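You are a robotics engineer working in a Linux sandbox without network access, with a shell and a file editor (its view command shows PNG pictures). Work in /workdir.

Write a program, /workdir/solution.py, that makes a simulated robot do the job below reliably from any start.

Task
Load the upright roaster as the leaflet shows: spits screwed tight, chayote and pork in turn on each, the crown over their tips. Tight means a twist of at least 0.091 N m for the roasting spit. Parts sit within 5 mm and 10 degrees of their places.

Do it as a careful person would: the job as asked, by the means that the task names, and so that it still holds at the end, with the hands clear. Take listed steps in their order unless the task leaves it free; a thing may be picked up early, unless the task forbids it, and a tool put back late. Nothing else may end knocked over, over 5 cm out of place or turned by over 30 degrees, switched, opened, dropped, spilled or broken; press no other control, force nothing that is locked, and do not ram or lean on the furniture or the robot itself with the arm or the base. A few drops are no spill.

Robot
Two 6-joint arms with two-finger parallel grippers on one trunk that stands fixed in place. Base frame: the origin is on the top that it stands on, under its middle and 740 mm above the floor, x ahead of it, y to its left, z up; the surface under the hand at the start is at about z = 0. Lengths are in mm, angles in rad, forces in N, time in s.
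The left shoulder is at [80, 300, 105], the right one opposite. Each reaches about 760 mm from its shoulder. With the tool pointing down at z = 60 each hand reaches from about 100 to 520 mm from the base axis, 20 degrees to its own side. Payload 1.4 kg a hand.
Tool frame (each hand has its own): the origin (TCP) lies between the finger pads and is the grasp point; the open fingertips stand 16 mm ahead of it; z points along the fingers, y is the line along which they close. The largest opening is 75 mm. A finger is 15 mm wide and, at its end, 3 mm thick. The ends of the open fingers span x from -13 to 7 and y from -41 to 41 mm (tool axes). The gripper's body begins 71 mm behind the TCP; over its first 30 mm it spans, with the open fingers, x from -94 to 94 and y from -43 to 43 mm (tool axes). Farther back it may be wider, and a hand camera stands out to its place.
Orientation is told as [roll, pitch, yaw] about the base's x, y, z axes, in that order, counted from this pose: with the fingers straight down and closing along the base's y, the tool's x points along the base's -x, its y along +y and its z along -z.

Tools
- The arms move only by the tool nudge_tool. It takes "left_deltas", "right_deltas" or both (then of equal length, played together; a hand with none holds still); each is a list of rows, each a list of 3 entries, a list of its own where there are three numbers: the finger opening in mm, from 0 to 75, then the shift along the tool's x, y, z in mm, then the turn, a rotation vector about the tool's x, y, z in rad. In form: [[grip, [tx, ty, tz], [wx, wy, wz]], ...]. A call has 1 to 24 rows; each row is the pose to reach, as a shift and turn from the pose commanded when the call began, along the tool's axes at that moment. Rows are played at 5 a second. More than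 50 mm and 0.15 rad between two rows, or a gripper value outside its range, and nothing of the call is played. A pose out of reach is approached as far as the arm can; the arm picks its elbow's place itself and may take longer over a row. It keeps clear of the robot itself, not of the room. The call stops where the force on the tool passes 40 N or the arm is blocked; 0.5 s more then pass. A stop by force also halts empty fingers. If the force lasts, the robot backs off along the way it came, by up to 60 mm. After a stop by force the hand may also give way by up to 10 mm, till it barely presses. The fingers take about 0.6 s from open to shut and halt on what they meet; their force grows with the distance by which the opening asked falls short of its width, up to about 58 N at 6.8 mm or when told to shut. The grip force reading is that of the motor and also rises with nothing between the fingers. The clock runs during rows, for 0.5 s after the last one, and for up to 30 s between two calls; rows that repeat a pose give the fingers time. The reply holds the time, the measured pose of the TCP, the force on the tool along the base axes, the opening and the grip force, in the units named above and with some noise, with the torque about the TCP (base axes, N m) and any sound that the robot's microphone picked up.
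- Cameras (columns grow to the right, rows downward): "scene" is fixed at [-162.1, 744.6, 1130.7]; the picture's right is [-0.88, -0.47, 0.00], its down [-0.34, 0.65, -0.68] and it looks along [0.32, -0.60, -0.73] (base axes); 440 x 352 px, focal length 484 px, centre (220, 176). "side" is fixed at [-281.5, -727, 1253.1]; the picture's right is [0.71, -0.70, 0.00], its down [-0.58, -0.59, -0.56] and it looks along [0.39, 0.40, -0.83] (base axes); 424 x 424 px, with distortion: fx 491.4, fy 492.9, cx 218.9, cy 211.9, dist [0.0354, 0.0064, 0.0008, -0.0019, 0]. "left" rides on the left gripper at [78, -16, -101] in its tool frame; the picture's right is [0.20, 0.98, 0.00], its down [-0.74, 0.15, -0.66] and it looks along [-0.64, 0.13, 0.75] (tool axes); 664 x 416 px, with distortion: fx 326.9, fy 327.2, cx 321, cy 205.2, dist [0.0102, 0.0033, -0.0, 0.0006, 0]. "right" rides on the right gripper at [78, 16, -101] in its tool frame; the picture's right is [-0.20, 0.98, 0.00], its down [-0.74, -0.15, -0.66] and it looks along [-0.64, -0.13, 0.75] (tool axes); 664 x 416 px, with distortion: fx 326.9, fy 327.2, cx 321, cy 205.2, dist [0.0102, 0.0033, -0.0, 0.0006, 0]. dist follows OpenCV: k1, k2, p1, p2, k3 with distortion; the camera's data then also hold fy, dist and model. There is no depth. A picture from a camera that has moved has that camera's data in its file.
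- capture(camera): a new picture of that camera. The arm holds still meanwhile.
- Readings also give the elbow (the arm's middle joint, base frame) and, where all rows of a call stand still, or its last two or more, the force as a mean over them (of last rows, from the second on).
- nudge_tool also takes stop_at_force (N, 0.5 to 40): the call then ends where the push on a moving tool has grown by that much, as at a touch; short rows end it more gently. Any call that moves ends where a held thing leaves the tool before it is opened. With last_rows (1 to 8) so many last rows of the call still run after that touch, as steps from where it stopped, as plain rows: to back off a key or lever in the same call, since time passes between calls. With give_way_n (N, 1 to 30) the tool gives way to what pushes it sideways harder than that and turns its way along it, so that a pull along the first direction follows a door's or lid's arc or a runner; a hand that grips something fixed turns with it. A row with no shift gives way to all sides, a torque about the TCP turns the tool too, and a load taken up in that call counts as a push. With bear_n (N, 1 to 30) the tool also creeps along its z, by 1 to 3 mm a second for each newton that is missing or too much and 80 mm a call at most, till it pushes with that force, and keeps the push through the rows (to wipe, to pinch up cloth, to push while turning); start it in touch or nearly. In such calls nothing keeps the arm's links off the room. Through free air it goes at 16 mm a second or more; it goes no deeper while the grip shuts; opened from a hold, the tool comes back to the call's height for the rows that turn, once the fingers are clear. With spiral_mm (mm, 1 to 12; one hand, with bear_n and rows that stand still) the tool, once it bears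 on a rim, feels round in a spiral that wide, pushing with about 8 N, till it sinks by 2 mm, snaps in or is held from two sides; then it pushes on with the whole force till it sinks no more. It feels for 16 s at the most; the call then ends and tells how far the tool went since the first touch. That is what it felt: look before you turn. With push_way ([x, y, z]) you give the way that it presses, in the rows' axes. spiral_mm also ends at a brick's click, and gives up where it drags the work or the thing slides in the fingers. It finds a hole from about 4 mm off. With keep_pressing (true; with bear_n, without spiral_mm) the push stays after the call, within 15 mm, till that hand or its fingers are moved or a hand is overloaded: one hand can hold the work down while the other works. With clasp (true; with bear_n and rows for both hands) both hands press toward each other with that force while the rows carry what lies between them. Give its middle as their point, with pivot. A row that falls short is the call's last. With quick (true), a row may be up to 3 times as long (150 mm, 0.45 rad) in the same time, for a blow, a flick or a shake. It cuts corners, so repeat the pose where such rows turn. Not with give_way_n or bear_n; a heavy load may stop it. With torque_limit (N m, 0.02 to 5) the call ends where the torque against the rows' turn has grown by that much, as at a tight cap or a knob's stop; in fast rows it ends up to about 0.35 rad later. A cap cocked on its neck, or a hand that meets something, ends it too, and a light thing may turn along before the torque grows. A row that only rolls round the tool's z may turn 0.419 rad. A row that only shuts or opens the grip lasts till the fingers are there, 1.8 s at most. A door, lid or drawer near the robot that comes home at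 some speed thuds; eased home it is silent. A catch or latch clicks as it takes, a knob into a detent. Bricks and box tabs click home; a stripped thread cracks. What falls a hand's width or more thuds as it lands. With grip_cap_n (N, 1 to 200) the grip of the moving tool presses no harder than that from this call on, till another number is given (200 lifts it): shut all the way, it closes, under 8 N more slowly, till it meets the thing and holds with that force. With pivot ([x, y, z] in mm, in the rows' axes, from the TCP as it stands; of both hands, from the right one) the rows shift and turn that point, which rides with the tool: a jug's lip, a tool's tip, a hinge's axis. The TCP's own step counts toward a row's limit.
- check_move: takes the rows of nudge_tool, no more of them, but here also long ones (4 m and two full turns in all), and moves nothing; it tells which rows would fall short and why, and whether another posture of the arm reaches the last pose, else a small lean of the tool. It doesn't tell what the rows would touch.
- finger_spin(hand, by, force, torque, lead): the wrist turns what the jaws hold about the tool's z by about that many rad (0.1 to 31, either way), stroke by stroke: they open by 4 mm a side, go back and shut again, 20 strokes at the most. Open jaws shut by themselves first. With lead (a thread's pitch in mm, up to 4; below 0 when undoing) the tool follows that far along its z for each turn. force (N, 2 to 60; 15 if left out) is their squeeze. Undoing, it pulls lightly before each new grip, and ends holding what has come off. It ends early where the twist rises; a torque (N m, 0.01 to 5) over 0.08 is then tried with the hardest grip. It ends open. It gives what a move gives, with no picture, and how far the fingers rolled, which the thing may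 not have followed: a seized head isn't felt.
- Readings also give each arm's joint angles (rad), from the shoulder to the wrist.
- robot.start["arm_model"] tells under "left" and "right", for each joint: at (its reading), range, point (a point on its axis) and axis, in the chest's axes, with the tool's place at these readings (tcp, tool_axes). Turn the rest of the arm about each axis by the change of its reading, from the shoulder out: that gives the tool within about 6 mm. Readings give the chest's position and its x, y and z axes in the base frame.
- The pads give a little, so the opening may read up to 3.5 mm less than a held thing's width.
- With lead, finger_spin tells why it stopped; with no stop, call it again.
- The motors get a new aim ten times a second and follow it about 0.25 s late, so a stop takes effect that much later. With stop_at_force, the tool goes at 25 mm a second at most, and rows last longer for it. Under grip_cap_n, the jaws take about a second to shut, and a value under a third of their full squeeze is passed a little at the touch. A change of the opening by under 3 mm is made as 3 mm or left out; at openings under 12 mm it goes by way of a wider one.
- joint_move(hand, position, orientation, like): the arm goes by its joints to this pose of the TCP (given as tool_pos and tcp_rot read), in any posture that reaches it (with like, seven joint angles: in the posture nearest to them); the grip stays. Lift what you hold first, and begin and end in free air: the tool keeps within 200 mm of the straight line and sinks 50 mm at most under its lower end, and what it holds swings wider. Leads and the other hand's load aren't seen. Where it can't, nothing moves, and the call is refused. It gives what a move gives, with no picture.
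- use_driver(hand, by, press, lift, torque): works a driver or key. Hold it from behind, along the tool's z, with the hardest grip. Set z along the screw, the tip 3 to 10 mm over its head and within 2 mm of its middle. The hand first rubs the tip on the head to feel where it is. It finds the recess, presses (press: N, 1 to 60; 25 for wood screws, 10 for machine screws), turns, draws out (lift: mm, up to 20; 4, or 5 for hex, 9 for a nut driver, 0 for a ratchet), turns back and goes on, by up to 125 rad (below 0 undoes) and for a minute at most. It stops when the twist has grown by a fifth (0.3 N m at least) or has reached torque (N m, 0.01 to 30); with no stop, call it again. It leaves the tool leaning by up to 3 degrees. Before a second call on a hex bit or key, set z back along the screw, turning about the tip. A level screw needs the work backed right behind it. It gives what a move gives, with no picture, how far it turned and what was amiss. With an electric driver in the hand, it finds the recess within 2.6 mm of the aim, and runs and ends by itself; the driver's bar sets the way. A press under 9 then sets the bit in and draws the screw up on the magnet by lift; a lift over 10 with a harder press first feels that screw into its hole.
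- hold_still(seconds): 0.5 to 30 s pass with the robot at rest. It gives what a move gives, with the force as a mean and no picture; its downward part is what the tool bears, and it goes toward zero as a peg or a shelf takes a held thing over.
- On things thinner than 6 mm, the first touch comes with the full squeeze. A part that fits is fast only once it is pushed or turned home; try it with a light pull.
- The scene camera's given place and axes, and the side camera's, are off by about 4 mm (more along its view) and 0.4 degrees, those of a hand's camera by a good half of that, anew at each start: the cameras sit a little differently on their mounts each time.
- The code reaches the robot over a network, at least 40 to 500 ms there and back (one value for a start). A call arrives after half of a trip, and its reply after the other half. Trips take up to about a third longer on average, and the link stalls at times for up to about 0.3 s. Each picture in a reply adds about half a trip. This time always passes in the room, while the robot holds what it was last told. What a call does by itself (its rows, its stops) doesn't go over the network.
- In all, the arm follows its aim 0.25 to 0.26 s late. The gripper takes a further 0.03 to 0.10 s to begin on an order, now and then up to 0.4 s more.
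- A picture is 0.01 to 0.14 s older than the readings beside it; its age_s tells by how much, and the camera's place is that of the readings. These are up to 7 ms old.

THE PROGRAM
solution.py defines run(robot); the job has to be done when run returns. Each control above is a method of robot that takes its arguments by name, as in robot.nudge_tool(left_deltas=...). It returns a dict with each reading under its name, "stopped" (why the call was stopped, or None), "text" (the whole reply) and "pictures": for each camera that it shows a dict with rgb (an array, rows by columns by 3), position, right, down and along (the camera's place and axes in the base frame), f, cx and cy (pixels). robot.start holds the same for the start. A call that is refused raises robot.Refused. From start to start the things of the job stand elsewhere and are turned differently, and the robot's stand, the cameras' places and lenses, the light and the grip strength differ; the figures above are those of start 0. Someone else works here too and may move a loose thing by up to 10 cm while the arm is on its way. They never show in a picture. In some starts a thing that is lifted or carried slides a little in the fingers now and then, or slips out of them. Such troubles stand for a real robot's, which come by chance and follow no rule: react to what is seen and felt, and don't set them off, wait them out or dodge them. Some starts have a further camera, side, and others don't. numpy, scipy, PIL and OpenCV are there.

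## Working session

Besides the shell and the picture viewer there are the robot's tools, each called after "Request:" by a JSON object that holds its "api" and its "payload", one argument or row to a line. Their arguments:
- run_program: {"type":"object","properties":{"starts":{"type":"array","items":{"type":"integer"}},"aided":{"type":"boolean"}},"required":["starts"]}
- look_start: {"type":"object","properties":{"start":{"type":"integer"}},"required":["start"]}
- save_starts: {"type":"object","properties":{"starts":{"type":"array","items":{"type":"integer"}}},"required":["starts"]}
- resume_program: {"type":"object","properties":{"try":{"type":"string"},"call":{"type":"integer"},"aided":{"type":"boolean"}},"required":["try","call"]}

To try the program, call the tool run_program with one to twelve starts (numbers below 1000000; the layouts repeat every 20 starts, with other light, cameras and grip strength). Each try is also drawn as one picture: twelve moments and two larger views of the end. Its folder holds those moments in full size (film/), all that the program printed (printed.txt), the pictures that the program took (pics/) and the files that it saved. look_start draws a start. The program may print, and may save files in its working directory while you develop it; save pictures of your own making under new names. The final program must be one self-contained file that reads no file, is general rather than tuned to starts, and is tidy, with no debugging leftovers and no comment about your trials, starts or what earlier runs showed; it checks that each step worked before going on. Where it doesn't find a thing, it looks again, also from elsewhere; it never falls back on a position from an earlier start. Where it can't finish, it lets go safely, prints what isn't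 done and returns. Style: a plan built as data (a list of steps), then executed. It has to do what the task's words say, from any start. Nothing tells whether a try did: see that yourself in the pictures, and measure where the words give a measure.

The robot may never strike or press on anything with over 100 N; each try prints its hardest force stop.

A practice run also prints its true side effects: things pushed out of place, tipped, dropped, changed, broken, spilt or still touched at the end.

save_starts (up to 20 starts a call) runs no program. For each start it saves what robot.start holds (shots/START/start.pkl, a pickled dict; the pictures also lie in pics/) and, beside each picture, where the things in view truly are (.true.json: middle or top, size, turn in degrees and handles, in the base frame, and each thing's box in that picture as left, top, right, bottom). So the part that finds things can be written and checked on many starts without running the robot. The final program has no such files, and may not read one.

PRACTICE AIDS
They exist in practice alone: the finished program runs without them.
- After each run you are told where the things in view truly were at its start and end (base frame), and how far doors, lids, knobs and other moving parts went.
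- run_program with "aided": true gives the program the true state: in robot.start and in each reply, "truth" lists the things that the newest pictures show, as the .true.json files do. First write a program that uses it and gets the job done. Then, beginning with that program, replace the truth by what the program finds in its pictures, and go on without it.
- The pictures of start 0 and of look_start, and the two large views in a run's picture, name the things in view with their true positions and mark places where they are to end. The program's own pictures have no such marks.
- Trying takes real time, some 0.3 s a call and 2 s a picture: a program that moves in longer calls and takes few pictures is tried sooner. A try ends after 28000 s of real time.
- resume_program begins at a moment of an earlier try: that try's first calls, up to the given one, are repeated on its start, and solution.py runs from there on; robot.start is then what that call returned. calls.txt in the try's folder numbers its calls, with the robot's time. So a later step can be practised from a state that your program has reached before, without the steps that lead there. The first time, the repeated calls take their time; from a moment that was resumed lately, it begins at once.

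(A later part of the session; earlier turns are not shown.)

```bash
cd /workdir; ls; wc -l src/*.py; cat build.py
```

```text
__pycache__
build.py
cal.py
cal2.py
cal3.py
collect.py
dev.py
ds.py
exp.py
fing.py
last.sh
lib.py
mont.py
pics
runs
shots
solution.py
src
start0
t1.py
t10.py
t11.py
t12.py
t13.py
t14.py
t15.py
t16.py
t17.py
t18.py
t19.py
t2.py
t20.py
t21.py
t22.py
t23.py
t24.py
t25.py
t26.py
t27.py
t3.py
t4.py
t5.py
t6.py
t7.py
t8.py
t9.py
up.py
v
  110 src/a_base.py
  170 src/b_view.py
  279 src/c_arm.py
  153 src/d_foot.py
  298 src/d_parts.py
  149 src/d_stock.py
  121 src/e_room.py
   70 src/f_cal.py
  534 src/g_job.py
 1884 total
import glob,sys
src=''.join(open(f).read() for f in sorted(glob.glob('/workdir/src/*.py'))).rstrip()+'\n'
open('/workdir/lib.py','w').write(src)
if 'final' in sys.argv: open('/workdir/solution.py','w').write(src)
```

```bash
cd /workdir; cat src/a_base.py src/b_view.py
```

```text
"""Load the upright roaster: three spits, four layers of rounds, the crown."""
import contextlib
import copy
import itertools
from functools import cached_property, lru_cache

import cv2
import numpy as np
from scipy import ndimage
from scipy.spatial import ConvexHull

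# ---------------------------------------------------------------- the parts (mm)
FOOT_R, RIM_Z, FLOOR_Z = 98.0, 22.0, 8.0
STUD_CIRCLE, STUD_R, STUD_H = 52.0, 3.0, 12.0
NUT_R, NUT_H, ROD_R, SPIT_L = 14.0, 22.0, 3.0, 112.0
ROUND_R, ROUND_H, HOLE_R = 20.0, 17.0, 5.0
CROWN_H, KNOB_R, KNOB_Z = 6.5, 12.0, 30.0
BOARD_Z = 10.0

# ---------------------------------------------------------------- the robot
HANDS = ("left", "right")
JOINTS = [0, 1, 3, 4, 5, 6]
TIP_Z, OPEN = 16.0, 75.0
DOWN = np.diag([-1.0, 1.0, -1.0])
X, Y, Z = np.eye(3)
PAD, PINCH, NOTHING = 10.0 * Z, 11.0 * Z, np.zeros((0, 4))
DEG = np.pi / 180


class Trouble(Exception):
    """A step did not work this time."""


class NoWay(Trouble):
    """No clear way leads to a posture."""


# ---------------------------------------------------------------- geometry
def norm(v):
    return np.linalg.norm(v, axis=-1)


def unit(v):
    v = np.asarray(v, float)
    return v / np.maximum(norm(v), 1e-12)[..., None]


def skew(v):
    m = np.zeros(v.shape + (3,))
    m[..., 2, 1], m[..., 0, 2], m[..., 1, 0] = v[..., 0], v[..., 1], v[..., 2]
    return m - np.swapaxes(m, -1, -2)


def rot(v):
    """Rotation matrices of rotation vectors."""
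    v = np.asarray(v, float)
    a = norm(v)[..., None, None]
    k = skew(unit(v))
    return np.eye(3) + np.sin(a) * k + (1 - np.cos(a)) * (k @ k)


def rotvec(m):
    """Rotation vectors of rotation matrices."""
    v = np.stack([m[..., 2, 1] - m[..., 1, 2], m[..., 0, 2] - m[..., 2, 0], m[..., 1, 0] - m[..., 0, 1]], -1)
    return unit(v) * np.arctan2(norm(v), np.trace(m, axis1=-2, axis2=-1) - 1)[..., None]


def turn_onto(a, b):
    """The least rotation that takes direction a to direction b."""
    c = np.cross(unit(a), unit(b))
    return rot(unit(c) * np.arctan2(norm(c), np.dot(unit(a), unit(b))))


def orthonormal(m):
    u, _, vt = np.linalg.svd(m)
    return u @ vt


def wrap(a, period=2 * np.pi):
    return (a + period / 2) % period - period / 2


def heading(a):
    a = np.asarray(a, float)
    return np.stack([np.cos(a), np.sin(a), 0 * a], -1)


def bearing(v):
    return np.arctan2(v[..., 1], v[..., 0])


def at_height(p, z):
    return np.array([p[0], p[1], z], float)


def apart(a, b):
    """Distance seen from above."""
    return norm(np.asarray(a)[..., :2] - np.asarray(b)[..., :2])


def circle(centre, radius, axis=Z, n=48):
    return centre + radius * heading(np.arange(n) * 2 * np.pi / n) @ turn_onto(Z, axis).T


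def tool_axes(yaw, pitch=0.0, lean=0.0):
    """Fingers down, heading along yaw, swung forward by pitch and to the left by lean."""
    yaw, pitch, lean = (np.asarray(a, float)[..., None] for a in np.broadcast_arrays(yaw, pitch, lean))
    return rot(yaw * Z) @ rot(-pitch * Y) @ rot(lean * X) @ DOWN


# ---------------------------------------------------------------- pictures
class View:
    """A picture with its lens and its camera's place; colours are balanced on the grey table."""

    def __init__(self, picture, gain=None):
        self.raw = np.asarray(picture["rgb"], np.uint8)
        self.pos = np.array(picture["position"], float)
        self.axes = orthonormal(np.array([picture[k] for k in ("right", "down", "along")], float).T)
        self.focal = np.array([picture["f"], picture.get("fy") or picture["f"]], float)
        self.centre = np.array([picture["cx"], picture["cy"]], float)
        dist = picture.get("dist")
        self.dist = np.zeros(5) if dist is None else np.array(dist, float)
        self.free = np.ones(self.raw.shape[:2], np.uint8)
        self.gain = neutral_gain(self.raw[::4, ::4].reshape(-1, 3)) if gain is None else gain

    def shed(self):
        """Drop the layers made from the picture; they are made again when needed."""
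        for name, member in vars(View).items():
            if isinstance(member, cached_property):
                vars(self).pop(name, None)

    @cached_property
    def rgb(self):
        return self.raw * np.float32(self.gain)

    @cached_property
    def grey(self):
        return self.rgb.mean(2)

    @cached_property
    def logs(self):
        return np.log(cv2.GaussianBlur(self.rgb, (0, 0), 0.8) + 8)

    @property
    def red(self):
        return self.logs[..., 0] - self.logs[..., 1]

    @property
    def blue(self):
        return self.logs[..., 2] - self.logs[..., 1]

    def tensor(self, layers, faint):
        """Edges as doubled-angle normals, of length 1 on a clear edge."""
        gx, gy = (cv2.Sobel(np.dstack(layers), -1, i, 1 - i, scale=1 / 8) for i in (1, 0))
        xx, yy, xy = (np.einsum("ijk,ijk->ij", a, b) for a, b in ((gx, gx), (gy, gy), (gx, gy)))
        level = cv2.dilate(xx + yy, cv2.getStructuringElement(cv2.MORPH_ELLIPSE, (5, 5))) + faint ** 2
        return np.dstack([xx - yy, 2 * xy]) * (self.free / level)[..., None]

    @cached_property
    def all_edges(self):
        return self.tensor([self.logs.mean(2), 1.5 * self.red, self.blue], 0.035)

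    @cached_property
    def colour_edges(self):
        return self.tensor([0.2 * self.logs.mean(2), 1.5 * self.red, self.blue], 0.035)

    def distort(self, n):
        k1, k2, p1, p2, k3 = self.dist
        x, y = n[..., 0], n[..., 1]
        r = np.minimum(x * x + y * y, 3.0)
        g = 1 + r * (k1 + r * (k2 + r * k3))
        return np.stack([x * g + 2 * p1 * x * y + p2 * (r + 2 * x * x),
                         y * g + 2 * p2 * x * y + p1 * (r + 2 * y * y)], -1)

    def pixel(self, local):
        """Pixels of points given in the camera's own axes."""
        n = np.clip(local[..., :2] / np.maximum(local[..., 2:], 1e-3), -9, 9)
        return self.distort(n) * self.focal + self.centre

    def project(self, points):
        return self.pixel((np.asarray(points, float) - self.pos) @ self.axes)

    def ray(self, uv):
        d = n = (np.asarray(uv, float) - self.centre) / self.focal
        for _ in range(4):
            n = n + d - self.distort(n)
        return unit(np.concatenate([n, np.ones(n.shape[:-1] + (1,))], -1)) @ self.axes.T

    def on_plane(self, uv, z):
        d = self.ray(uv)
        return self.pos + d * ((z - self.pos[2]) / np.minimum(d[..., 2:], -1e-3))

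    def scale(self, point):
        """Pixels to the millimetre at a point."""
        return self.focal[0] / max((np.asarray(point) - self.pos) @ self.axes[:, 2], 1.0)

    def sample(self, image, uv):
        flat = np.asarray(uv, np.float32).reshape(-1, 2)
        rows = np.pad(flat, ((0, 256 - len(flat) % 256), (0, 0))).reshape(-1, 256, 2)
        out = cv2.remap(image, rows, None, cv2.INTER_LINEAR, borderMode=cv2.BORDER_REPLICATE)
        return out.reshape((-1,) + image.shape[2:])[:len(flat)].reshape(np.shape(uv)[:-1] + image.shape[2:])

    def shows(self, uv, margin=2):
        """Which pixels lie in the picture and clear of the fingers."""
        size = np.array(self.free.shape[::-1])
        return np.all((uv >= margin) & (uv <= size - 1 - margin), -1) & (self.sample(self.free, uv) > 0)

    def without(self, balls):
        """This picture with what some balls hide struck from it."""
        view = copy.copy(self)
        view.free = self.free.copy()
        for *centre, radius in balls:
            rim = (circle(np.array(centre), radius, unit(centre - self.pos), 16) - self.pos) @ self.axes
            if rim[:, 2].min() > 10:
                cv2.fillConvexPoly(view.free, np.int32(np.round(self.pixel(rim))), 0)
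        return view

    def edges(self, image, uv, normals, reach, least):
        """The strongest fall of an image along each normal: its pixel, and whether there is one."""
        s = np.arange(-reach - 2, reach + 2.01, 0.5)
        side = normals[:, ::-1] * [1, -1]
        line = uv[:, None] + normals[:, None] * s[:, None]
        profile = sum(self.sample(image, line + k * side[:, None]) for k in (-1, 0, 1)) / 3
        fall = -2 * ndimage.gaussian_filter1d(profile, 1.5, axis=1, order=1)
        k = 4 + np.argmax(fall[:, 4:-4] * (1 - 0.4 * (s[4:-4] / reach) ** 2), 1)
        a, b, c = (fall[np.arange(len(k)), k + i] for i in (-1, 0, 1))
        shift = np.clip(0.5 * (a - c) / np.minimum(a - 2 * b + c, -1e-9), -1, 1)
        found = uv + normals * (s[k] + 0.5 * shift)[:, None]
        return found, (b > least) & (b >= np.maximum(a, c)) & self.shows(found) & self.shows(uv)


def neutral_gain(colours):
    """Gains that turn the commonest faint tint into grey."""
    colours = colours[(colours.max(1) < 245) & (colours.min(1) > 30)].astype(float)
    tint = np.log(colours / colours.mean(1, keepdims=True))
    warmth = tint[:, 0] - tint[:, 2]
    levels = np.arange(-0.25, 0.4, 0.02)
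    near = np.abs(warmth - levels[:, None]) < 0.06
    return np.exp(-np.median(tint[near[np.argmax(near.sum(1))]], 0)) if near.any() else np.ones(3)


def outward(uv):
    """Unit normals of a closed convex outline."""
    t = np.roll(uv, -1, 0) - np.roll(uv, 1, 0)
    n = unit(t[:, ::-1] * [1, -1])
    return n if np.sum(n * (uv - uv.mean(0))) > 0 else -n


def blobs(mask, least):
    """The connected patches of a mask, largest first."""
    count, labels, stats, _ = cv2.connectedComponentsWithStats(mask.astype(np.uint8))
    order = 1 + np.argsort(-stats[1:count, cv2.CC_STAT_AREA])
    return [labels == i for i in order if stats[i, cv2.CC_STAT_AREA] >= least]


def opened(mask, size=3):
    return cv2.morphologyEx(mask.astype(np.uint8), cv2.MORPH_OPEN, np.ones((size, size), np.uint8)) > 0


def centroid(mask):
    return np.argwhere(mask).mean(0)[::-1]


def outline(mask):
    contours, _ = cv2.findContours(mask.astype(np.uint8), cv2.RETR_EXTERNAL, cv2.CHAIN_APPROX_NONE)
    return max(contours, key=len)[:, 0].astype(float)


def robust_fit(residuals, x, steps, prior, mean=None, soft=0.7, rounds=6):
    """Gauss-Newton with Cauchy weights and a Gaussian prior; gives the fit, its residuals and information."""
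    x, prior = np.array(x, float), 1 / np.asarray(prior, float) ** 2
    mean = np.zeros(len(x)) if mean is None else mean
    for _ in range(rounds):
        r = residuals(x)
        jac = np.stack([(residuals(x + d) - r) / s for d, s in zip(np.diag(steps), steps)], -1)
        weighted = jac.T / (1 + (r / soft) ** 2)
        x -= np.linalg.solve(weighted @ jac + np.diag(prior), weighted @ r + prior * (x - mean))
    return x, residuals(x), weighted @ jac
```

```bash
cd /workdir; cat src/c_arm.py
```

```text
# ---------------------------------------------------------------- the arms
def slab(*edges):
    """Corners of a convex piece of the hand, from edges (x, z, least y, greatest y) in tool axes."""
    return np.array([[x, y, z] for x, z, *ys in edges for y in ys], float)


FINGER = (slab((7, 16, 0, 3), (-6, 16, 0, 3), (8, -16, 0, 7), (-43, -16, 0, 7)),
          slab((8, -16, 0, 7), (-43, -16, 0, 7), (9, -54, 0, 26), (9, -68, 0, 26), (-96, -44, 0, 26), (-96, -68, 0, 26)))
SLIDE = slab((8, -60, -48, 48), (-96, -60, -48, 48), (0, -130, -34, 34), (-96, -130, -34, 34))
CAMERA = slab((76, -100, -40, 40), (92, -85, -40, 40), (107, -102, -40, 40), (90, -120, -40, 40))
BRACKET = slab((-15, -104, -14, 14), (-15, -118, -14, 14), (80, -100, -22, 22), (80, -112, -22, 22))
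WRIST = slab((-8, -130, -36, 36), (-80, -130, -36, 36), (-8, -270, -36, 36), (-80, -270, -36, 36))
LEAST_REACH = 150.0
HAND_BALLS = np.array([[-10, 0, -20], [-45, -25, -65], [-45, 25, -65], [-44, 0, -110], [20, 0, -110], [80, 0, -105]])


def fingers(gap):
    return [(part + gap / 2 * Y) * [1, side, 1] for side in (-1, 1) for part in FINGER]


@lru_cache(maxsize=None)
def hand_shape(gap):
    """The hand's convex pieces as (lowest corner, highest corner, faces), and points on their edges."""
    parts = fingers(gap) + [SLIDE, CAMERA, BRACKET, WRIST]
    hulls = [(part.min(0), part.max(0), np.unique(ConvexHull(part).equations.round(4), axis=0)) for part in parts]
    blades = [part[2:4] + t * (part[6:8] - part[2:4]) for part in parts[0:4:2] for t in (0.25, 0.5, 0.75)]
    return hulls, np.concatenate(parts + blades)


class Chain:
    """An arm's kinematics; all methods take whole batches of postures."""

    def __init__(self, model, chest, chest_axes):
        self.at, self.range = np.array(model["at"])[JOINTS], np.array(model["range"])[JOINTS]
        self.points = np.array(model["point"])[JOINTS] @ chest_axes + chest
        self.axes = unit(np.array(model["axis"])[JOINTS] @ chest_axes)
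        self.tcp = np.array(model["tcp"]) @ chest_axes + chest
        self.tool = orthonormal((np.array(model["tool_axes"]) @ chest_axes).T)
        self.base = self.points[0]

    def bent(self, offsets, tilt, shift, about):
        """This chain with its joints' zeros off and its base tilted, so placed that at one posture its TCP is off by a shift."""
        chain, turn = copy.copy(self), rot([*tilt, 0])
        chain.at, chain.axes, chain.tool = self.at - offsets, self.axes @ turn.T, turn @ self.tool
        move = self.pose(about)[0] + shift - turn @ self.pose(about + offsets)[0]
        chain.points, chain.tcp = self.points @ turn.T + move, turn @ self.tcp + move
        return chain

    def links(self, q):
        """TCP, tool axes, and each joint's axis and point."""
        q = np.asarray(q, float)
        turns = rot(self.axes * (q - self.at)[..., None])
        m, t = np.broadcast_to(np.eye(3), q.shape[:-1] + (3, 3)), np.zeros(q.shape[:-1] + (3,))
        axes, points = [], []
        for i in range(6):
            axes.append(m @ self.axes[i])
            points.append(m @ self.points[i] + t)
            m = m @ turns[..., i, :, :]
            t = points[-1] - m @ self.points[i]
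        return m @ self.tcp + t, m @ self.tool, np.stack(axes, -2), np.stack(points, -2)

    def pose(self, q):
        return self.links(q)[:2]

    def guess(self, p, axes):
        wrist = p + axes @ (self.tool.T @ (self.points[5] - self.tcp))
        swing = bearing(wrist - self.base)
        q = np.tile([0.0, 0.3, 1.5, 1.0, np.pi / 2, 0.0], swing.shape + (1,))
        q[..., 0] = self.at[0] + np.sign(self.axes[0, 2]) * (swing - bearing(self.points[5] - self.base))
        closing = np.einsum("...ij,...i->...j", rot(swing[..., None] * Z), axes[..., 1])
        q[..., 5] = np.sign(self.axes[5, 2]) * wrap(bearing(closing) - np.pi / 2)
        return q

    def solve(self, p, axes, q=None):
        """Postures for tool poses, and the slack of each (below 0: out of reach)."""
        shape = np.broadcast_shapes(np.shape(p)[:-1], np.shape(axes)[:-2])
        p, axes = np.broadcast_to(p, shape + (3,)).reshape(-1, 3), np.broadcast_to(axes, shape + (3, 3)).reshape(-1, 3, 3)
        q = self.guess(p, axes) if q is None else np.array(np.broadcast_to(q, shape + (6,))).reshape(-1, 6)
        busy = np.arange(len(q))
        for _ in range(20):
            tcp, now, a, o = self.links(q[busy])
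            error = np.concatenate([p[busy] - tcp, 200 * rotvec(axes[busy] @ np.swapaxes(now, 1, 2))], 1)
            jt = np.concatenate([np.cross(a, tcp[:, None] - o), 200 * a], 2)
            step = np.linalg.solve(jt @ np.swapaxes(jt, 1, 2) + 20 * np.eye(6), jt @ error[..., None])[..., 0]
            q[busy] += step / np.maximum(1, np.abs(step).max(1, keepdims=True) / 0.5)
            busy = busy[norm(error) > 0.1]
            if not len(busy):
                break
        slack = self.slack(q)
        slack[busy] = -1.0
        return q.reshape(shape + (6,)), slack.reshape(shape)

    def slack(self, q):
        """About how many radians postures stay from the joints' ends, from full stretch and from the first axis."""
        _, _, a, o = self.links(q)
        ends = np.minimum(q - self.range[:, 0], self.range[:, 1] - q) - [0, 0, 0.2, 0, 0, 0]
        return np.minimum(ends.min(1), (np.sum(np.cross(a[:, 1], Z) * (o[:, 4] - self.base), 1) - LEAST_REACH) / 400)


class Arm:
    """One arm. Postures are joint readings; the chain turns them into true poses, the nominal chain into read ones."""

    LAG = np.array([0.06, 0.1, 0.1, 0.3, 0.35, 0.35]) * DEG

    def __init__(self, link, name):
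        self.link, self.name = link, name
        self.side = 1 if name == "left" else -1
        start = link.reading
        self.chain = self.nominal = Chain(start["arm_model"][name], np.array(start["chest position"]), np.array(start["chest axes"]))
        self.lens = View(start["pictures"][name])
        self.seat = self.nominal_seat = self.chain.tool.T @ (self.lens.pos - self.chain.tcp), self.chain.tool.T @ self.lens.axes
        self.gain, self.aim, self.sag = None, self.q, np.zeros(6)
        self.opening, self.held = OPEN, None
        self.parked = self.chain.solve(at_height(self.chain.base + [130, self.side * 190, 0], 150), tool_axes(self.side * 55 * DEG, 15 * DEG))[0]

    def read(self, key):
        return np.array(self.link.reading[f"{self.name}_{key}"], float)

    @property
    def q(self):
        roll, pitch, yaw = self.read("tcp_rot")
        axes = rot(yaw * Z) @ rot(pitch * Y) @ rot(roll * X) @ DOWN
        return self.nominal.solve(self.read("tool_pos"), axes, self.read("joint angles")[JOINTS])[0]

    @property
    def gap(self):
        return float(self.read("finger_gap"))

    @property
    def load(self):
        """Balls round what the hand holds, in tool axes."""
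        return NOTHING if self.held is None else self.held.balls()

    def pose(self):
        return self.chain.pose(self.q)

    def posture(self, p, axes):
        q, slack = self.chain.solve(p, axes, self.q)
        if np.min(slack) < -0.005:
            raise Trouble(f"the {self.name} hand doesn't reach there")
        return q

    def body(self, q=None, hand=True):
        """Balls round the arm's links."""
        p, axes, _, joints = self.chain.links(self.q if q is None else q)
        t = np.linspace(0, 1, 7)[:, None]
        links = [joints[..., i, None, :] * (1 - t) + joints[..., i + 1, None, :] * t for i in (1, 2)]
        if hand:
            links += [joints[..., 4:, :], p[..., None, :] + HAND_BALLS @ np.swapaxes(axes, -1, -2)]
        centres = np.concatenate(links, -2)
        return np.concatenate([centres, np.full(centres.shape[:-1] + (1,), 46.0)], -1)

    def camera(self, p, axes):
        """The hand camera's place and axes for a tool pose."""
        return p + axes @ self.seat[0], axes @ self.seat[1]

    def place(self, view):
        """Put a picture of this hand where the calibration says that it was taken."""
        view.tool = self.chain.pose(view.q)
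        view.pos, view.axes = self.camera(*view.tool)

    def look(self):
        view = View(self.link.picture(self.name), self.gain)
        axes = view.axes @ self.nominal_seat[1].T
        view.q = self.nominal.solve(view.pos - axes @ self.nominal_seat[0], axes, self.q)[0]
        view.gap = self.gap
        view.free = self.finger_mask(view.gap)
        self.place(view)
        return view

    def finger_mask(self, gap):
        """1 where the camera sees past its own gripper."""
        free = np.ones(self.lens.raw.shape[:2], np.uint8)
        for part in fingers(gap) + [SLIDE]:
            cv2.fillConvexPoly(free, cv2.convexHull(np.int32(np.round(self.lens.pixel((part - self.seat[0]) @ self.seat[1])))), 0)
        return cv2.erode(free, np.ones((7, 7), np.uint8))

    def play(self, postures, **options):
        """Send postures as rows. Tells whether a stop that was asked for ended the move early."""
        lo, hi = self.chain.range.T
        postures = np.clip(postures, lo + 0.003, hi - 0.003)
        for first in range(0, len(postures), 24):
            part = postures[first:first + 24]
            (p0, axes0), (p, axes) = self.nominal.pose(self.aim), self.nominal.pose(part)
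            rows = [[float(self.opening), a.tolist(), b.tolist()] for a, b in zip((p - p0) @ axes0, rotvec(axes0.T @ axes))]
            reply = self.link.call("nudge_tool", **{self.name + "_deltas": rows}, **options)
            why = str(reply["stopped"] or "")
            if why or "out of reach" in reply["text"]:
                self.rest()
                if "as was asked" in why:
                    return True
                raise Trouble(f"the {self.name} hand was stopped: {why or 'out of reach'}")
            self.aim = part[-1]
        return False

    def follow(self, postures, step=35.0, **options):
        """Play postures, filled in so that no row is too long."""
        rows = [self.aim]
        for q in postures:
            (p0, p1), (a0, a1) = self.chain.pose(np.array([rows[-1], q]))
            n = max(norm(p1 - p0) / step, norm(rotvec(a0.T @ a1)) / 0.12, np.abs(q - rows[-1]).max() / 0.12, 1)
            while True:
                line = np.linspace(rows[-1], q, int(np.ceil(n)) + 1)
                p, axes = self.chain.pose(line)
                if norm(np.diff(p, axis=0)).max() < 48 and norm(rotvec(np.swapaxes(axes[:-1], 1, 2) @ axes[1:])).max() < 0.145:
                    break
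                n += 1
            rows.extend(line[1:])
        return self.play(rows[1:], **options)

    def trace(self, p, axes, rest=1, **options):
        """Lead the tool through close poses, each joint's aim ahead by what its friction holds back."""
        path = self.posture(p, axes)
        path = path + self.sag + self.LAG * np.tanh(np.diff(path, axis=0, prepend=self.q[None]) / (0.03 * DEG))
        return self.follow(list(path) + [path[-1]] * rest, step=45.0, **options)

    def line(self, p, axes=None, step=8.0, **options):
        p0, axes0 = self.pose()
        turn = np.zeros(3) if axes is None else rotvec(axes0.T @ axes)
        n = int(np.ceil(max(norm(p - p0) / step, norm(turn) / 0.08, 1)))
        t = np.arange(1, n + 1)[:, None] / n
        return self.trace(p0 + t * (p - p0), axes0 @ rot(t * turn), **options)

    def settle(self, p, axes, point=np.zeros(3), within=1.0):
        """In free air, creep onto a pose till a point of the tool is close to where it should be."""
        for creep in range(5):
            now, now_axes = self.pose()
            if norm(now + now_axes @ point - p - axes @ point) < within + 0.15 * creep:
                break
            if creep:
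                self.sag = np.clip(self.sag + 0.6 * (self.posture(p, axes) - self.q), -1.5 * DEG, 1.5 * DEG)
            self.line(p, axes, step=4.0, rest=2)

    def lower(self, p, axes, early=6.0, beyond=6.0):
        """Go down to a pose and a little beyond it, feeling for a touch. Tells how far above the pose it came; None without one."""
        touched = self.pose()[0][2] > p[2] + early + 2 and self.line(p + early * Z, axes, step=5.0, rest=0, stop_at_force=8)
        if touched or self.line(p - beyond * Z, axes, step=1.2, stop_at_force=4):
            return self.pose()[0][2] - p[2]
        return None

    def lift(self, rise):
        """Go straight up, as far as the arm can."""
        p, axes = self.pose()
        rises = np.linspace(0, rise, 12)
        slack = self.chain.solve(p + np.outer(rises, Z), axes, self.q)[1]
        self.line(p + rises[np.cumprod(slack > min(slack[0], 0.005) - 0.002).sum() - 1] * Z)

    def rest(self):
        """Make the pose that the hand has reached its command."""
        aim = self.q
        self.link.call("joint_move", hand=self.name, position=self.read("tool_pos").tolist(),
                       orientation=self.read("tcp_rot").tolist(), like=self.read("joint angles").tolist())
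        self.aim = aim

    def grip(self, opening, newtons=200):
        """Open or shut the fingers where they stand; gives the gap."""
        self.opening = opening
        self.play([self.aim] * (2 if opening > self.gap else 6), grip_cap_n=newtons)
        return self.gap


class Link:
    """The robot, with its newest readings."""

    def __init__(self, robot):
        self.robot, self.reading = robot, dict(robot.start)

    def call(self, control, **arguments):
        try:
            reply = getattr(self.robot, control)(**arguments)
        except self.robot.Refused as refusal:
            raise Trouble(f"{control} was refused: {refusal}") from None
        self.reading.update({k: v for k, v in reply.items() if k != "pictures"})
        return reply

    def picture(self, camera):
        return self.call("capture", camera=camera)["pictures"][camera]
```

```bash
cd /workdir; cat src/d_foot.py src/d_parts.py | head -330
```

```text
# ---------------------------------------------------------------- the foot
BLUE = 0.22


def find_foot(view):
    """The middle of the blue dish, from the circle that its outline makes at the rim's height; or None.

    A circle that comes out too wide or too narrow tells how far off the camera's height is.
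    """
    best, most = None, 0.3
    chance = np.random.default_rng(0)
    for patch in blobs(opened(view.blue - view.red > BLUE), 150)[:4]:
        uv = outline(patch)
        points = view.on_plane(uv[view.shows(uv, 3)], RIM_Z)[:, :2]
        if len(points) < 30:
            continue
        terms = np.column_stack([2 * points, np.ones(len(points))])
        for _ in range(80):
            near = chance.choice(len(points), 3, replace=False)
            for _ in range(2):
                *centre, rest = np.linalg.lstsq(terms[near], norm(points[near]) ** 2, rcond=None)[0]
                radius = np.sqrt(max(rest + norm(centre) ** 2, 0))
                near = np.abs(norm(points - centre) - radius) < 2.5 + 1 / view.scale(at_height(centre, 0))
            if not (0.8 < radius / FOOT_R < 1.25 and 120 < centre[0] < 560 and abs(centre[1]) < 600):
                continue
            arc = len(np.unique(np.floor(bearing(points[near] - centre) / (5 * DEG)))) / 72
            inside = view.project(circle(at_height(centre, RIM_Z), 0.75 * radius))
            if arc > most and view.sample(np.float32(patch), inside[view.shows(inside)]).sum() > 12:
                best, most = view.pos + (at_height(centre, RIM_Z) - view.pos) * FOOT_R / radius - RIM_Z * Z, arc
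    return best


def stud_pixels(view, origin):
    """Middles of the small patches that aren't blue on the dish's floor."""
    middle = origin + (FLOOR_Z + STUD_H / 2) * Z
    floor = np.zeros(view.grey.shape, np.uint8)
    cv2.fillConvexPoly(floor, np.int32(view.project(circle(middle, STUD_CIRCLE + 20))), 1)
    floor = (floor > 0) & (view.free > 0)
    if floor.sum() < 200:
        return np.zeros((0, 2))
    blueness = view.blue - view.red
    dull = floor & (blueness < 0.55 * np.percentile(blueness[floor], 20))
    inner = cv2.erode(np.uint8(floor), np.ones((3, 3)), borderValue=0) > 0
    whole = view.scale(middle) ** 2 * 6 * STUD_H
    found = np.reshape([centroid(p) for p in blobs(dull, 0.15 * whole) if p.sum() < 2.5 * whole and inner[p].all()], (-1, 2))
    return found[np.abs(apart(view.on_plane(found, middle[2]), middle) - STUD_CIRCLE) < 8]


def sight_foot(view, origin, yaw=None, bare=True, prior=(2.5 * DEG, 12.0)):
    """Fit the dish to a picture, tilt and height left free.

    Gives (origin, axes, information) of the dish in the picture's frame, or None.
    """
    ring = heading(np.arange(120) * 3 * DEG)
    sigma = np.array([prior[0], prior[0], 10.0, 30.0, 30.0, prior[1]]) / 0.7
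    x, studs, model = np.zeros(6), np.zeros((0, 2)), np.zeros((0, 3))

    def pixels(points, x):
        return view.project(origin + x[3:] + points @ rot(x[:3] * [1, 1, 0]).T)

    rim = FOOT_R * ring + RIM_Z * Z
    blueness, excess = view.blue - view.red, view.rgb[..., 2] - view.rgb[..., 0]
    for reach in (8 * view.scale(origin) + 3, 6.0, 3.5, 2.5):
        uv = pixels(rim, x)
        normals = outward(uv)
        found, good = view.edges(excess, uv, normals, reach, 3)
        good &= (view.sample(blueness, found - 2.5 * normals) > BLUE) & (view.sample(blueness, found + 4 * normals) < BLUE)
        if good.sum() < 25:
            return None
        if bare and reach < 3:
            studs = stud_pixels(view, origin + x[3:])
            angles = bearing(view.on_plane(studs, origin[2] + x[5] + FLOOR_Z + STUD_H / 2) - origin - x[3:])
            if len(studs):
                seen = np.angle(np.exp(3j * angles).sum()) / 3
                yaw = seen if yaw is None else yaw + wrap(seen - yaw, 120 * DEG)
                keep = np.abs(wrap(angles - yaw, 120 * DEG)) < 8 * DEG
                studs, angles = studs[keep], angles[keep]
                model = STUD_CIRCLE * heading(angles - wrap(angles - yaw, 120 * DEG)) + (FLOOR_Z + STUD_H / 2) * Z

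        def residuals(x):
            across = np.sum((pixels(rim[good], x) - found[good]) * normals[good], 1)
            return np.concatenate([across, (pixels(model @ rot(x[2] * Z).T, x) - studs).ravel()])

        x, r, information = robust_fit(residuals, x, [1e-4] * 3 + [0.02] * 3, sigma, soft=max(0.6, reach / 5))
    if np.sum(np.abs(r[:good.sum()]) < 1) < max(22, 0.6 * good.sum()):
        return None
    return dict(origin=origin + x[3:], axes=rot(x[:3] * [1, 1, 0]) @ rot((x[2] + (yaw or 0)) * Z), information=information, studs=len(studs),
                rim=int(good.sum()), spread=float(np.median(np.abs(r))))


def table_gain(view, centre):
    """Colour gains that make the table round the dish grey."""
    uv = view.project(np.concatenate([circle(at_height(centre, 0), FOOT_R + d, n=90) for d in (18, 26, 34)]))
    uv = uv[view.shows(uv)]
    plain = np.abs(view.sample(view.blue - view.red, uv)) < 0.16
    return neutral_gain(view.sample(view.raw, uv[plain])) if plain.sum() > 30 else view.gain


def fingertip_pixels(arm, views):
    """Where the two open fingertips show, from the brightest that each pixel was in several pictures."""
    bright = np.max([v.grey / np.median(v.grey[v.free > 0]) for v in views], 0).astype(np.float32)
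    pos, axes = arm.seat
    tips, found = np.array([[6.3, side * (views[0].gap / 2 + 1.7), TIP_Z] for side in (-1, 1)]), []
    for u, v in np.int32(views[0].pixel((tips - pos) @ axes)):
        window = cv2.resize(bright[v - 25:v + 35, u - 30:u + 30], None, fx=4, fy=4, interpolation=cv2.INTER_CUBIC)
        dark = window < 0.5 * (np.percentile(window[:60], 30) + np.percentile(window[160:], 8))
        patches = [p for p in blobs(opened(dark, 5), 800) if p[-1].any()]
        if not patches:
            return tips[:0], np.zeros((0, 2))
        rows, columns = np.nonzero(patches[0])
        top = rows <= rows.min() + 8
        found.append([(columns[top].mean() + 0.5) / 4 - 0.5 + u - 30, rows.min() / 4 - 0.5 + v - 25])
    return tips, np.array(found)


def calibrate(arm, sightings, foot, first):
    """Fit the arm's errors and its camera's seat to several sightings of the dish. Gives the dish and the misfit.

    The first arm tells where the dish is; the second is placed so that it agrees.
    """
    play = np.array([0.1, 0.08, 0.08, 0.12, 0.15, 0.4]) * DEG
    tips, tip_pixels = fingertip_pixels(arm, [view for view, _ in sightings])
    q = np.array([view.q for view, _ in sightings])
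    home = arm.nominal.solve(at_height(arm.nominal.base, 130) + 340 * X, DOWN)[0]
    local, whiten = [], []
    for view, s in sightings:
        local.append((view.axes.T @ (s["origin"] - view.pos), view.axes.T @ s["axes"]))
        _, _, axes, points = arm.chain.links(view.q)
        jac = np.concatenate([axes, np.cross(axes, s["origin"] - points)], 1).T * play
        spread = np.linalg.inv(s["information"] + np.diag([1, 1, 1e-3, 1e-4, 1e-4, 1e-4])) * 0.7 ** 2
        whiten.append(np.linalg.inv(np.linalg.cholesky(spread + jac @ jac.T + np.diag([1e-6] * 3 + [0.1] * 3))))
    origins, frames = (np.array(a) for a in zip(*local))
    yaw = bearing(sightings[0][1]["axes"][:, 0])
    yaw = yaw if first else yaw + wrap(bearing(foot.axes[:, 0]) - yaw, 120 * DEG)
    sigma = np.concatenate([np.array([1.5, 1, 1, 3, 2, 3, 1, 1]) * DEG, [2.5, 2.5, 3] if first else [15, 15, 3],
                            [2.0] * 3, [0.2 * DEG] * 3, [50, 50, 1] if first else [0.05, 0.05, 1e-4]])
    mean = np.concatenate([np.zeros(17), foot.pos[:2], [yaw]])

    def residuals(x):
        arm.chain = arm.nominal.bent(x[:6], x[6:8], x[8:11], home)
        arm.seat = arm.nominal_seat[0] + x[11:14], arm.nominal_seat[1] @ rot(x[14:17])
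        pos, axes = arm.camera(*arm.chain.pose(q))
        turns = rotvec(axes @ frames @ rot(-x[19] * Z))
        errors = np.concatenate([turns, pos + np.einsum("nij,nj->ni", axes, origins) - at_height(x[17:19], 0)], 1)
        seat = (arm.lens.pixel((tips - arm.seat[0]) @ arm.seat[1]) - tip_pixels).ravel() / 0.5
        return np.concatenate([np.einsum("nij,nj->ni", whiten, errors).ravel(), seat])

    x = mean
    for soft in (100.0, 10.0, 2.5):
        x, r, _ = robust_fit(residuals, x, np.minimum(sigma / 300, 0.01), sigma, mean, soft=soft)
    return Roaster(x[17:19], x[19]) if first else foot, float(np.sqrt(np.mean(np.minimum(r ** 2, 25))))


# ---------------------------------------------------------------- the parts' shapes
def balls(centres, radius):
    centres = np.reshape(centres, (-1, 3))
    return np.column_stack([centres, np.broadcast_to(radius, len(centres))])


def between(a, b):
    """The gap between two sets of balls."""
    return np.min(norm(a[..., None, :3] - b[:, :3]) - a[..., None, 3] - b[:, 3], axis=(-1, -2), initial=np.inf)


def stroke(a, b, count, weight=1.0):
    """Points along a straight edge, with tangents as long as each point counts."""
    a, b = np.array(a, float), np.array(b, float)
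    return a + (b - a) * (np.arange(count)[:, None] + 0.5) / count, np.tile(weight * (b - a) / count, (count, 1))


def hoop(centre, radius, count, weight=1.0):
    out = heading(np.arange(count) * 2 * np.pi / count)
    return centre + radius * out, np.cross(Z, out) * weight * radius * 2 * np.pi / count


def flanks(eye, radius, low, high, count):
    """The two lines that a cylinder round z shows to each eye."""
    spread = np.arccos(np.minimum(radius / apart(eye, 0 * Z), 1))
    points, tangents = stroke(low * Z, high * Z, count)
    return [(points + radius * heading(bearing(eye) + side * spread)[:, None], -side * tangents) for side in (-1, 1)]


def drum(eye, radius, low, high, count=24, rounded=0.0):
    """The edges that a solid cylinder shows; with rounded rims, only its outline."""
    radius, low, high = radius - rounded, low + rounded, high - rounded
    found = flanks(eye, radius, low, high, count // 6)
    for height, up in ((low, -1), (high, 1)):
        points, tangents = hoop(height * Z, radius, count)
        wall, face = eye[:, :2] @ points[:, :2].T > radius ** 2, up * (eye[:, 2:] - height) > 0
        seen = up * (1.0 * wall - face) if rounded else wall | face
        found.append((points, tangents * seen[..., None]))
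    return [(p + rounded * unit(np.cross(t, p - eye[:, None])), t) for p, t in found]


def grips(heights, yaws, pitches, best_pitch):
    """Ways to hold a thing round its axis: the pads' heights, the tool's axes, and a cost for each."""
    height, yaw, pitch = (a.ravel() for a in np.meshgrid(heights, yaws, pitches))
    cost = ((pitch - best_pitch) / 20) ** 2 + ((height - heights[0]) / 30) ** 2 + ((yaw - yaws[0]) / 40) ** 2
    return height, tool_axes(yaw * DEG, pitch * DEG), cost


class Thing:
    """A rigid part. Its kind gives its shape, in its own axes: balls that cover it and the edges that an eye sees."""

    EDGES, PARTS, LEAST = "all_edges", (), 0.27

    def __init__(self, pos, axes=np.eye(3)):
        self.pos, self.axes = np.array(pos, float), np.array(axes, float)

    def at(self, local):
        return self.pos + np.asarray(local, float) @ self.axes.T

    def moved(self, pos, axes):
        thing = copy.copy(self)
        thing.pos, thing.axes = pos, axes
        return thing

    def seen_from(self, p, axes):
        return self.moved((self.pos - p) @ axes, axes.T @ self.axes)

    def carried_by(self, p, axes):
        return self.moved(p + axes @ self.pos, axes @ self.axes)

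    def adopt(self, other):
        self.pos, self.axes = other.pos, other.axes

    def balls(self):
        return balls(self.at(self.BALLS[:, :3]), self.BALLS[:, 3])

    @property
    def middle(self):
        return self.at(self.BALLS[:, :3].mean(0))

    @property
    def tilt(self):
        return np.arccos(np.clip(self.axes[2, 2], -1, 1))

    def holds(self, held=None):
        """Tool poses for each way to hold the thing (or for the way it is held), at each turn in which it looks the same."""
        turns = self.axes @ rot(np.outer(np.arange(self.TURNS) * 2 * np.pi / self.TURNS, Z))
        if held is not None:
            axes = turns[None] @ held.axes.T
            return self.pos - axes @ held.pos, axes
        height, axes, _ = self.GRIPS
        axes = turns @ axes[:, None]
        return self.at(np.outer(height, Z))[:, None] - axes @ PAD, axes


class Round(Thing):
    """Its origin is its middle; the hole runs along z."""

    EDGES, TURNS, BOTTOM, TOP = "colour_edges", 24, -ROUND_H / 2, ROUND_H / 2
    WIDTH, OPENING, SQUEEZE, LIFT = 39.0, 54.0, 3, 28.0
    PLAY, PLAY_IN_HAND = ((4, 4, 0), (0, 0, 0)), ((3, 0.7, 1.5), (1.5, 4, 0))
    GRIPS = grips([0.0], [0], range(-25, 36, 5), 10)
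    BALLS = np.concatenate([balls(circle(0 * Z, 12.5, n=10), 8.5), balls(0 * Z, 8.5)])

    def edges(self, eye):
        mouth, tangents = hoop(0 * Z, HOLE_R - 0.3, 12, 1.5)
        return drum(eye, ROUND_R, self.BOTTOM, self.TOP, 30, 3.0) + [(mouth + np.sign(eye[:, None, 2:]) * 7.5 * Z, tangents)]


class Chayote(Round):
    name = "chayote round"

    @staticmethod
    def colour(view):
        return (view.red < 0.07 + 0.1 * view.blue) & (view.blue < -0.2)


class Pork(Round):
    name = "pork round"

    @staticmethod
    def colour(view):
        return (view.red + 0.6 * view.blue > 0.2) & (view.blue > -0.17) & (view.red > 0.2)


class Nut(Thing):
    LEAST = 0.2
    BALLS = np.concatenate([balls(circle(z * Z, 8, n=6), 7.0) for z in (7, 15)])

    def edges(self, eye):
        return drum(eye, NUT_R - 0.3, 0.3, NUT_H - 0.3)


class Facets(Nut):
    def edges(self, eye):
        points, tangents = stroke(2 * Z, 17 * Z, 2)
        return [(points + NUT_R * heading(bearing(eye) + a * DEG)[:, None], tangents) for a in range(-50, 51, 20)]


class Rod(Thing):
    BALLS = balls(np.outer(np.arange(25, 110, 6), Z), 3.5)

    def edges(self, eye, low=NUT_H + 2):
        return flanks(eye, ROD_R, low, SPIT_L - 5, 12) + flanks(eye, ROD_R / 2, SPIT_L - 4, SPIT_L, 2)


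class Spit(Thing):
    """Its origin is the middle of the nut's underside; z runs to the tip."""

    name, PARTS, LEAST = "spit", (Nut, Facets, Rod), 0.24
    TURNS, BOTTOM, TOP = 36, 0.0, SPIT_L
    WIDTH, OPENING, SQUEEZE, LIFT = 6.0, 24.0, 200, 50.0
    PLAY, PLAY_IN_HAND = ((5, 5, 0), (0, 0, 0)), ((1.5, 0.5, 1), (1, 2, 0))
    GRIPS = grips([80.0, 68.0, 56.0, 92.0], [0], range(-10, 26, 5), 0)
    BALLS = np.concatenate([Nut.BALLS, Rod.BALLS])

    def edges(self, eye):
        return [edge for part in self.PARTS for edge in part.edges(self, eye)]


class Crown(Thing):
    """Its origin is the middle of its underside; one eye lies along x."""

    name, TURNS, BOTTOM, TOP = "crown", 3, 0.0, KNOB_Z
    WIDTH, OPENING, SQUEEZE, LIFT = 23.5, 40.0, 30, 30.0
    PLAY, PLAY_IN_HAND = ((4, 4, 2), (0, 0, 3)), ((2, 0.7, 2), (1, 3, 3))
    GRIPS = grips([21.0], [0, 15, -15, 30, -30, 45, -45, 60], range(-10, 31, 5), 10)
    BALLS = np.concatenate([balls(circle(2 * Z, r, n=3), 6.0) for r in (16, 26, 36)] + [balls([[0, 0, 8], [0, 0, 20]], 13)]
                           + [balls(circle(eye, 8, n=6), 4.5) for eye in circle(3 * Z, STUD_CIRCLE, n=3)])

    def edges(self, eye):
        middle = STUD_CIRCLE * X + CROWN_H * Z
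        arm = [hoop(middle, 12, 14), hoop(middle, 4.4, 10, 1.5)] + [stroke([18, y, 5], [40, y, 5], 3) for y in (-6.2, 6.2)]
        turns = rot(np.outer(np.arange(3) * 120 * DEG, Z))
        return drum(eye, KNOB_R, 16, KNOB_Z, 18, 2.0) + [(p @ turn.T, t @ turn.T) for turn in turns for p, t in arm]
```

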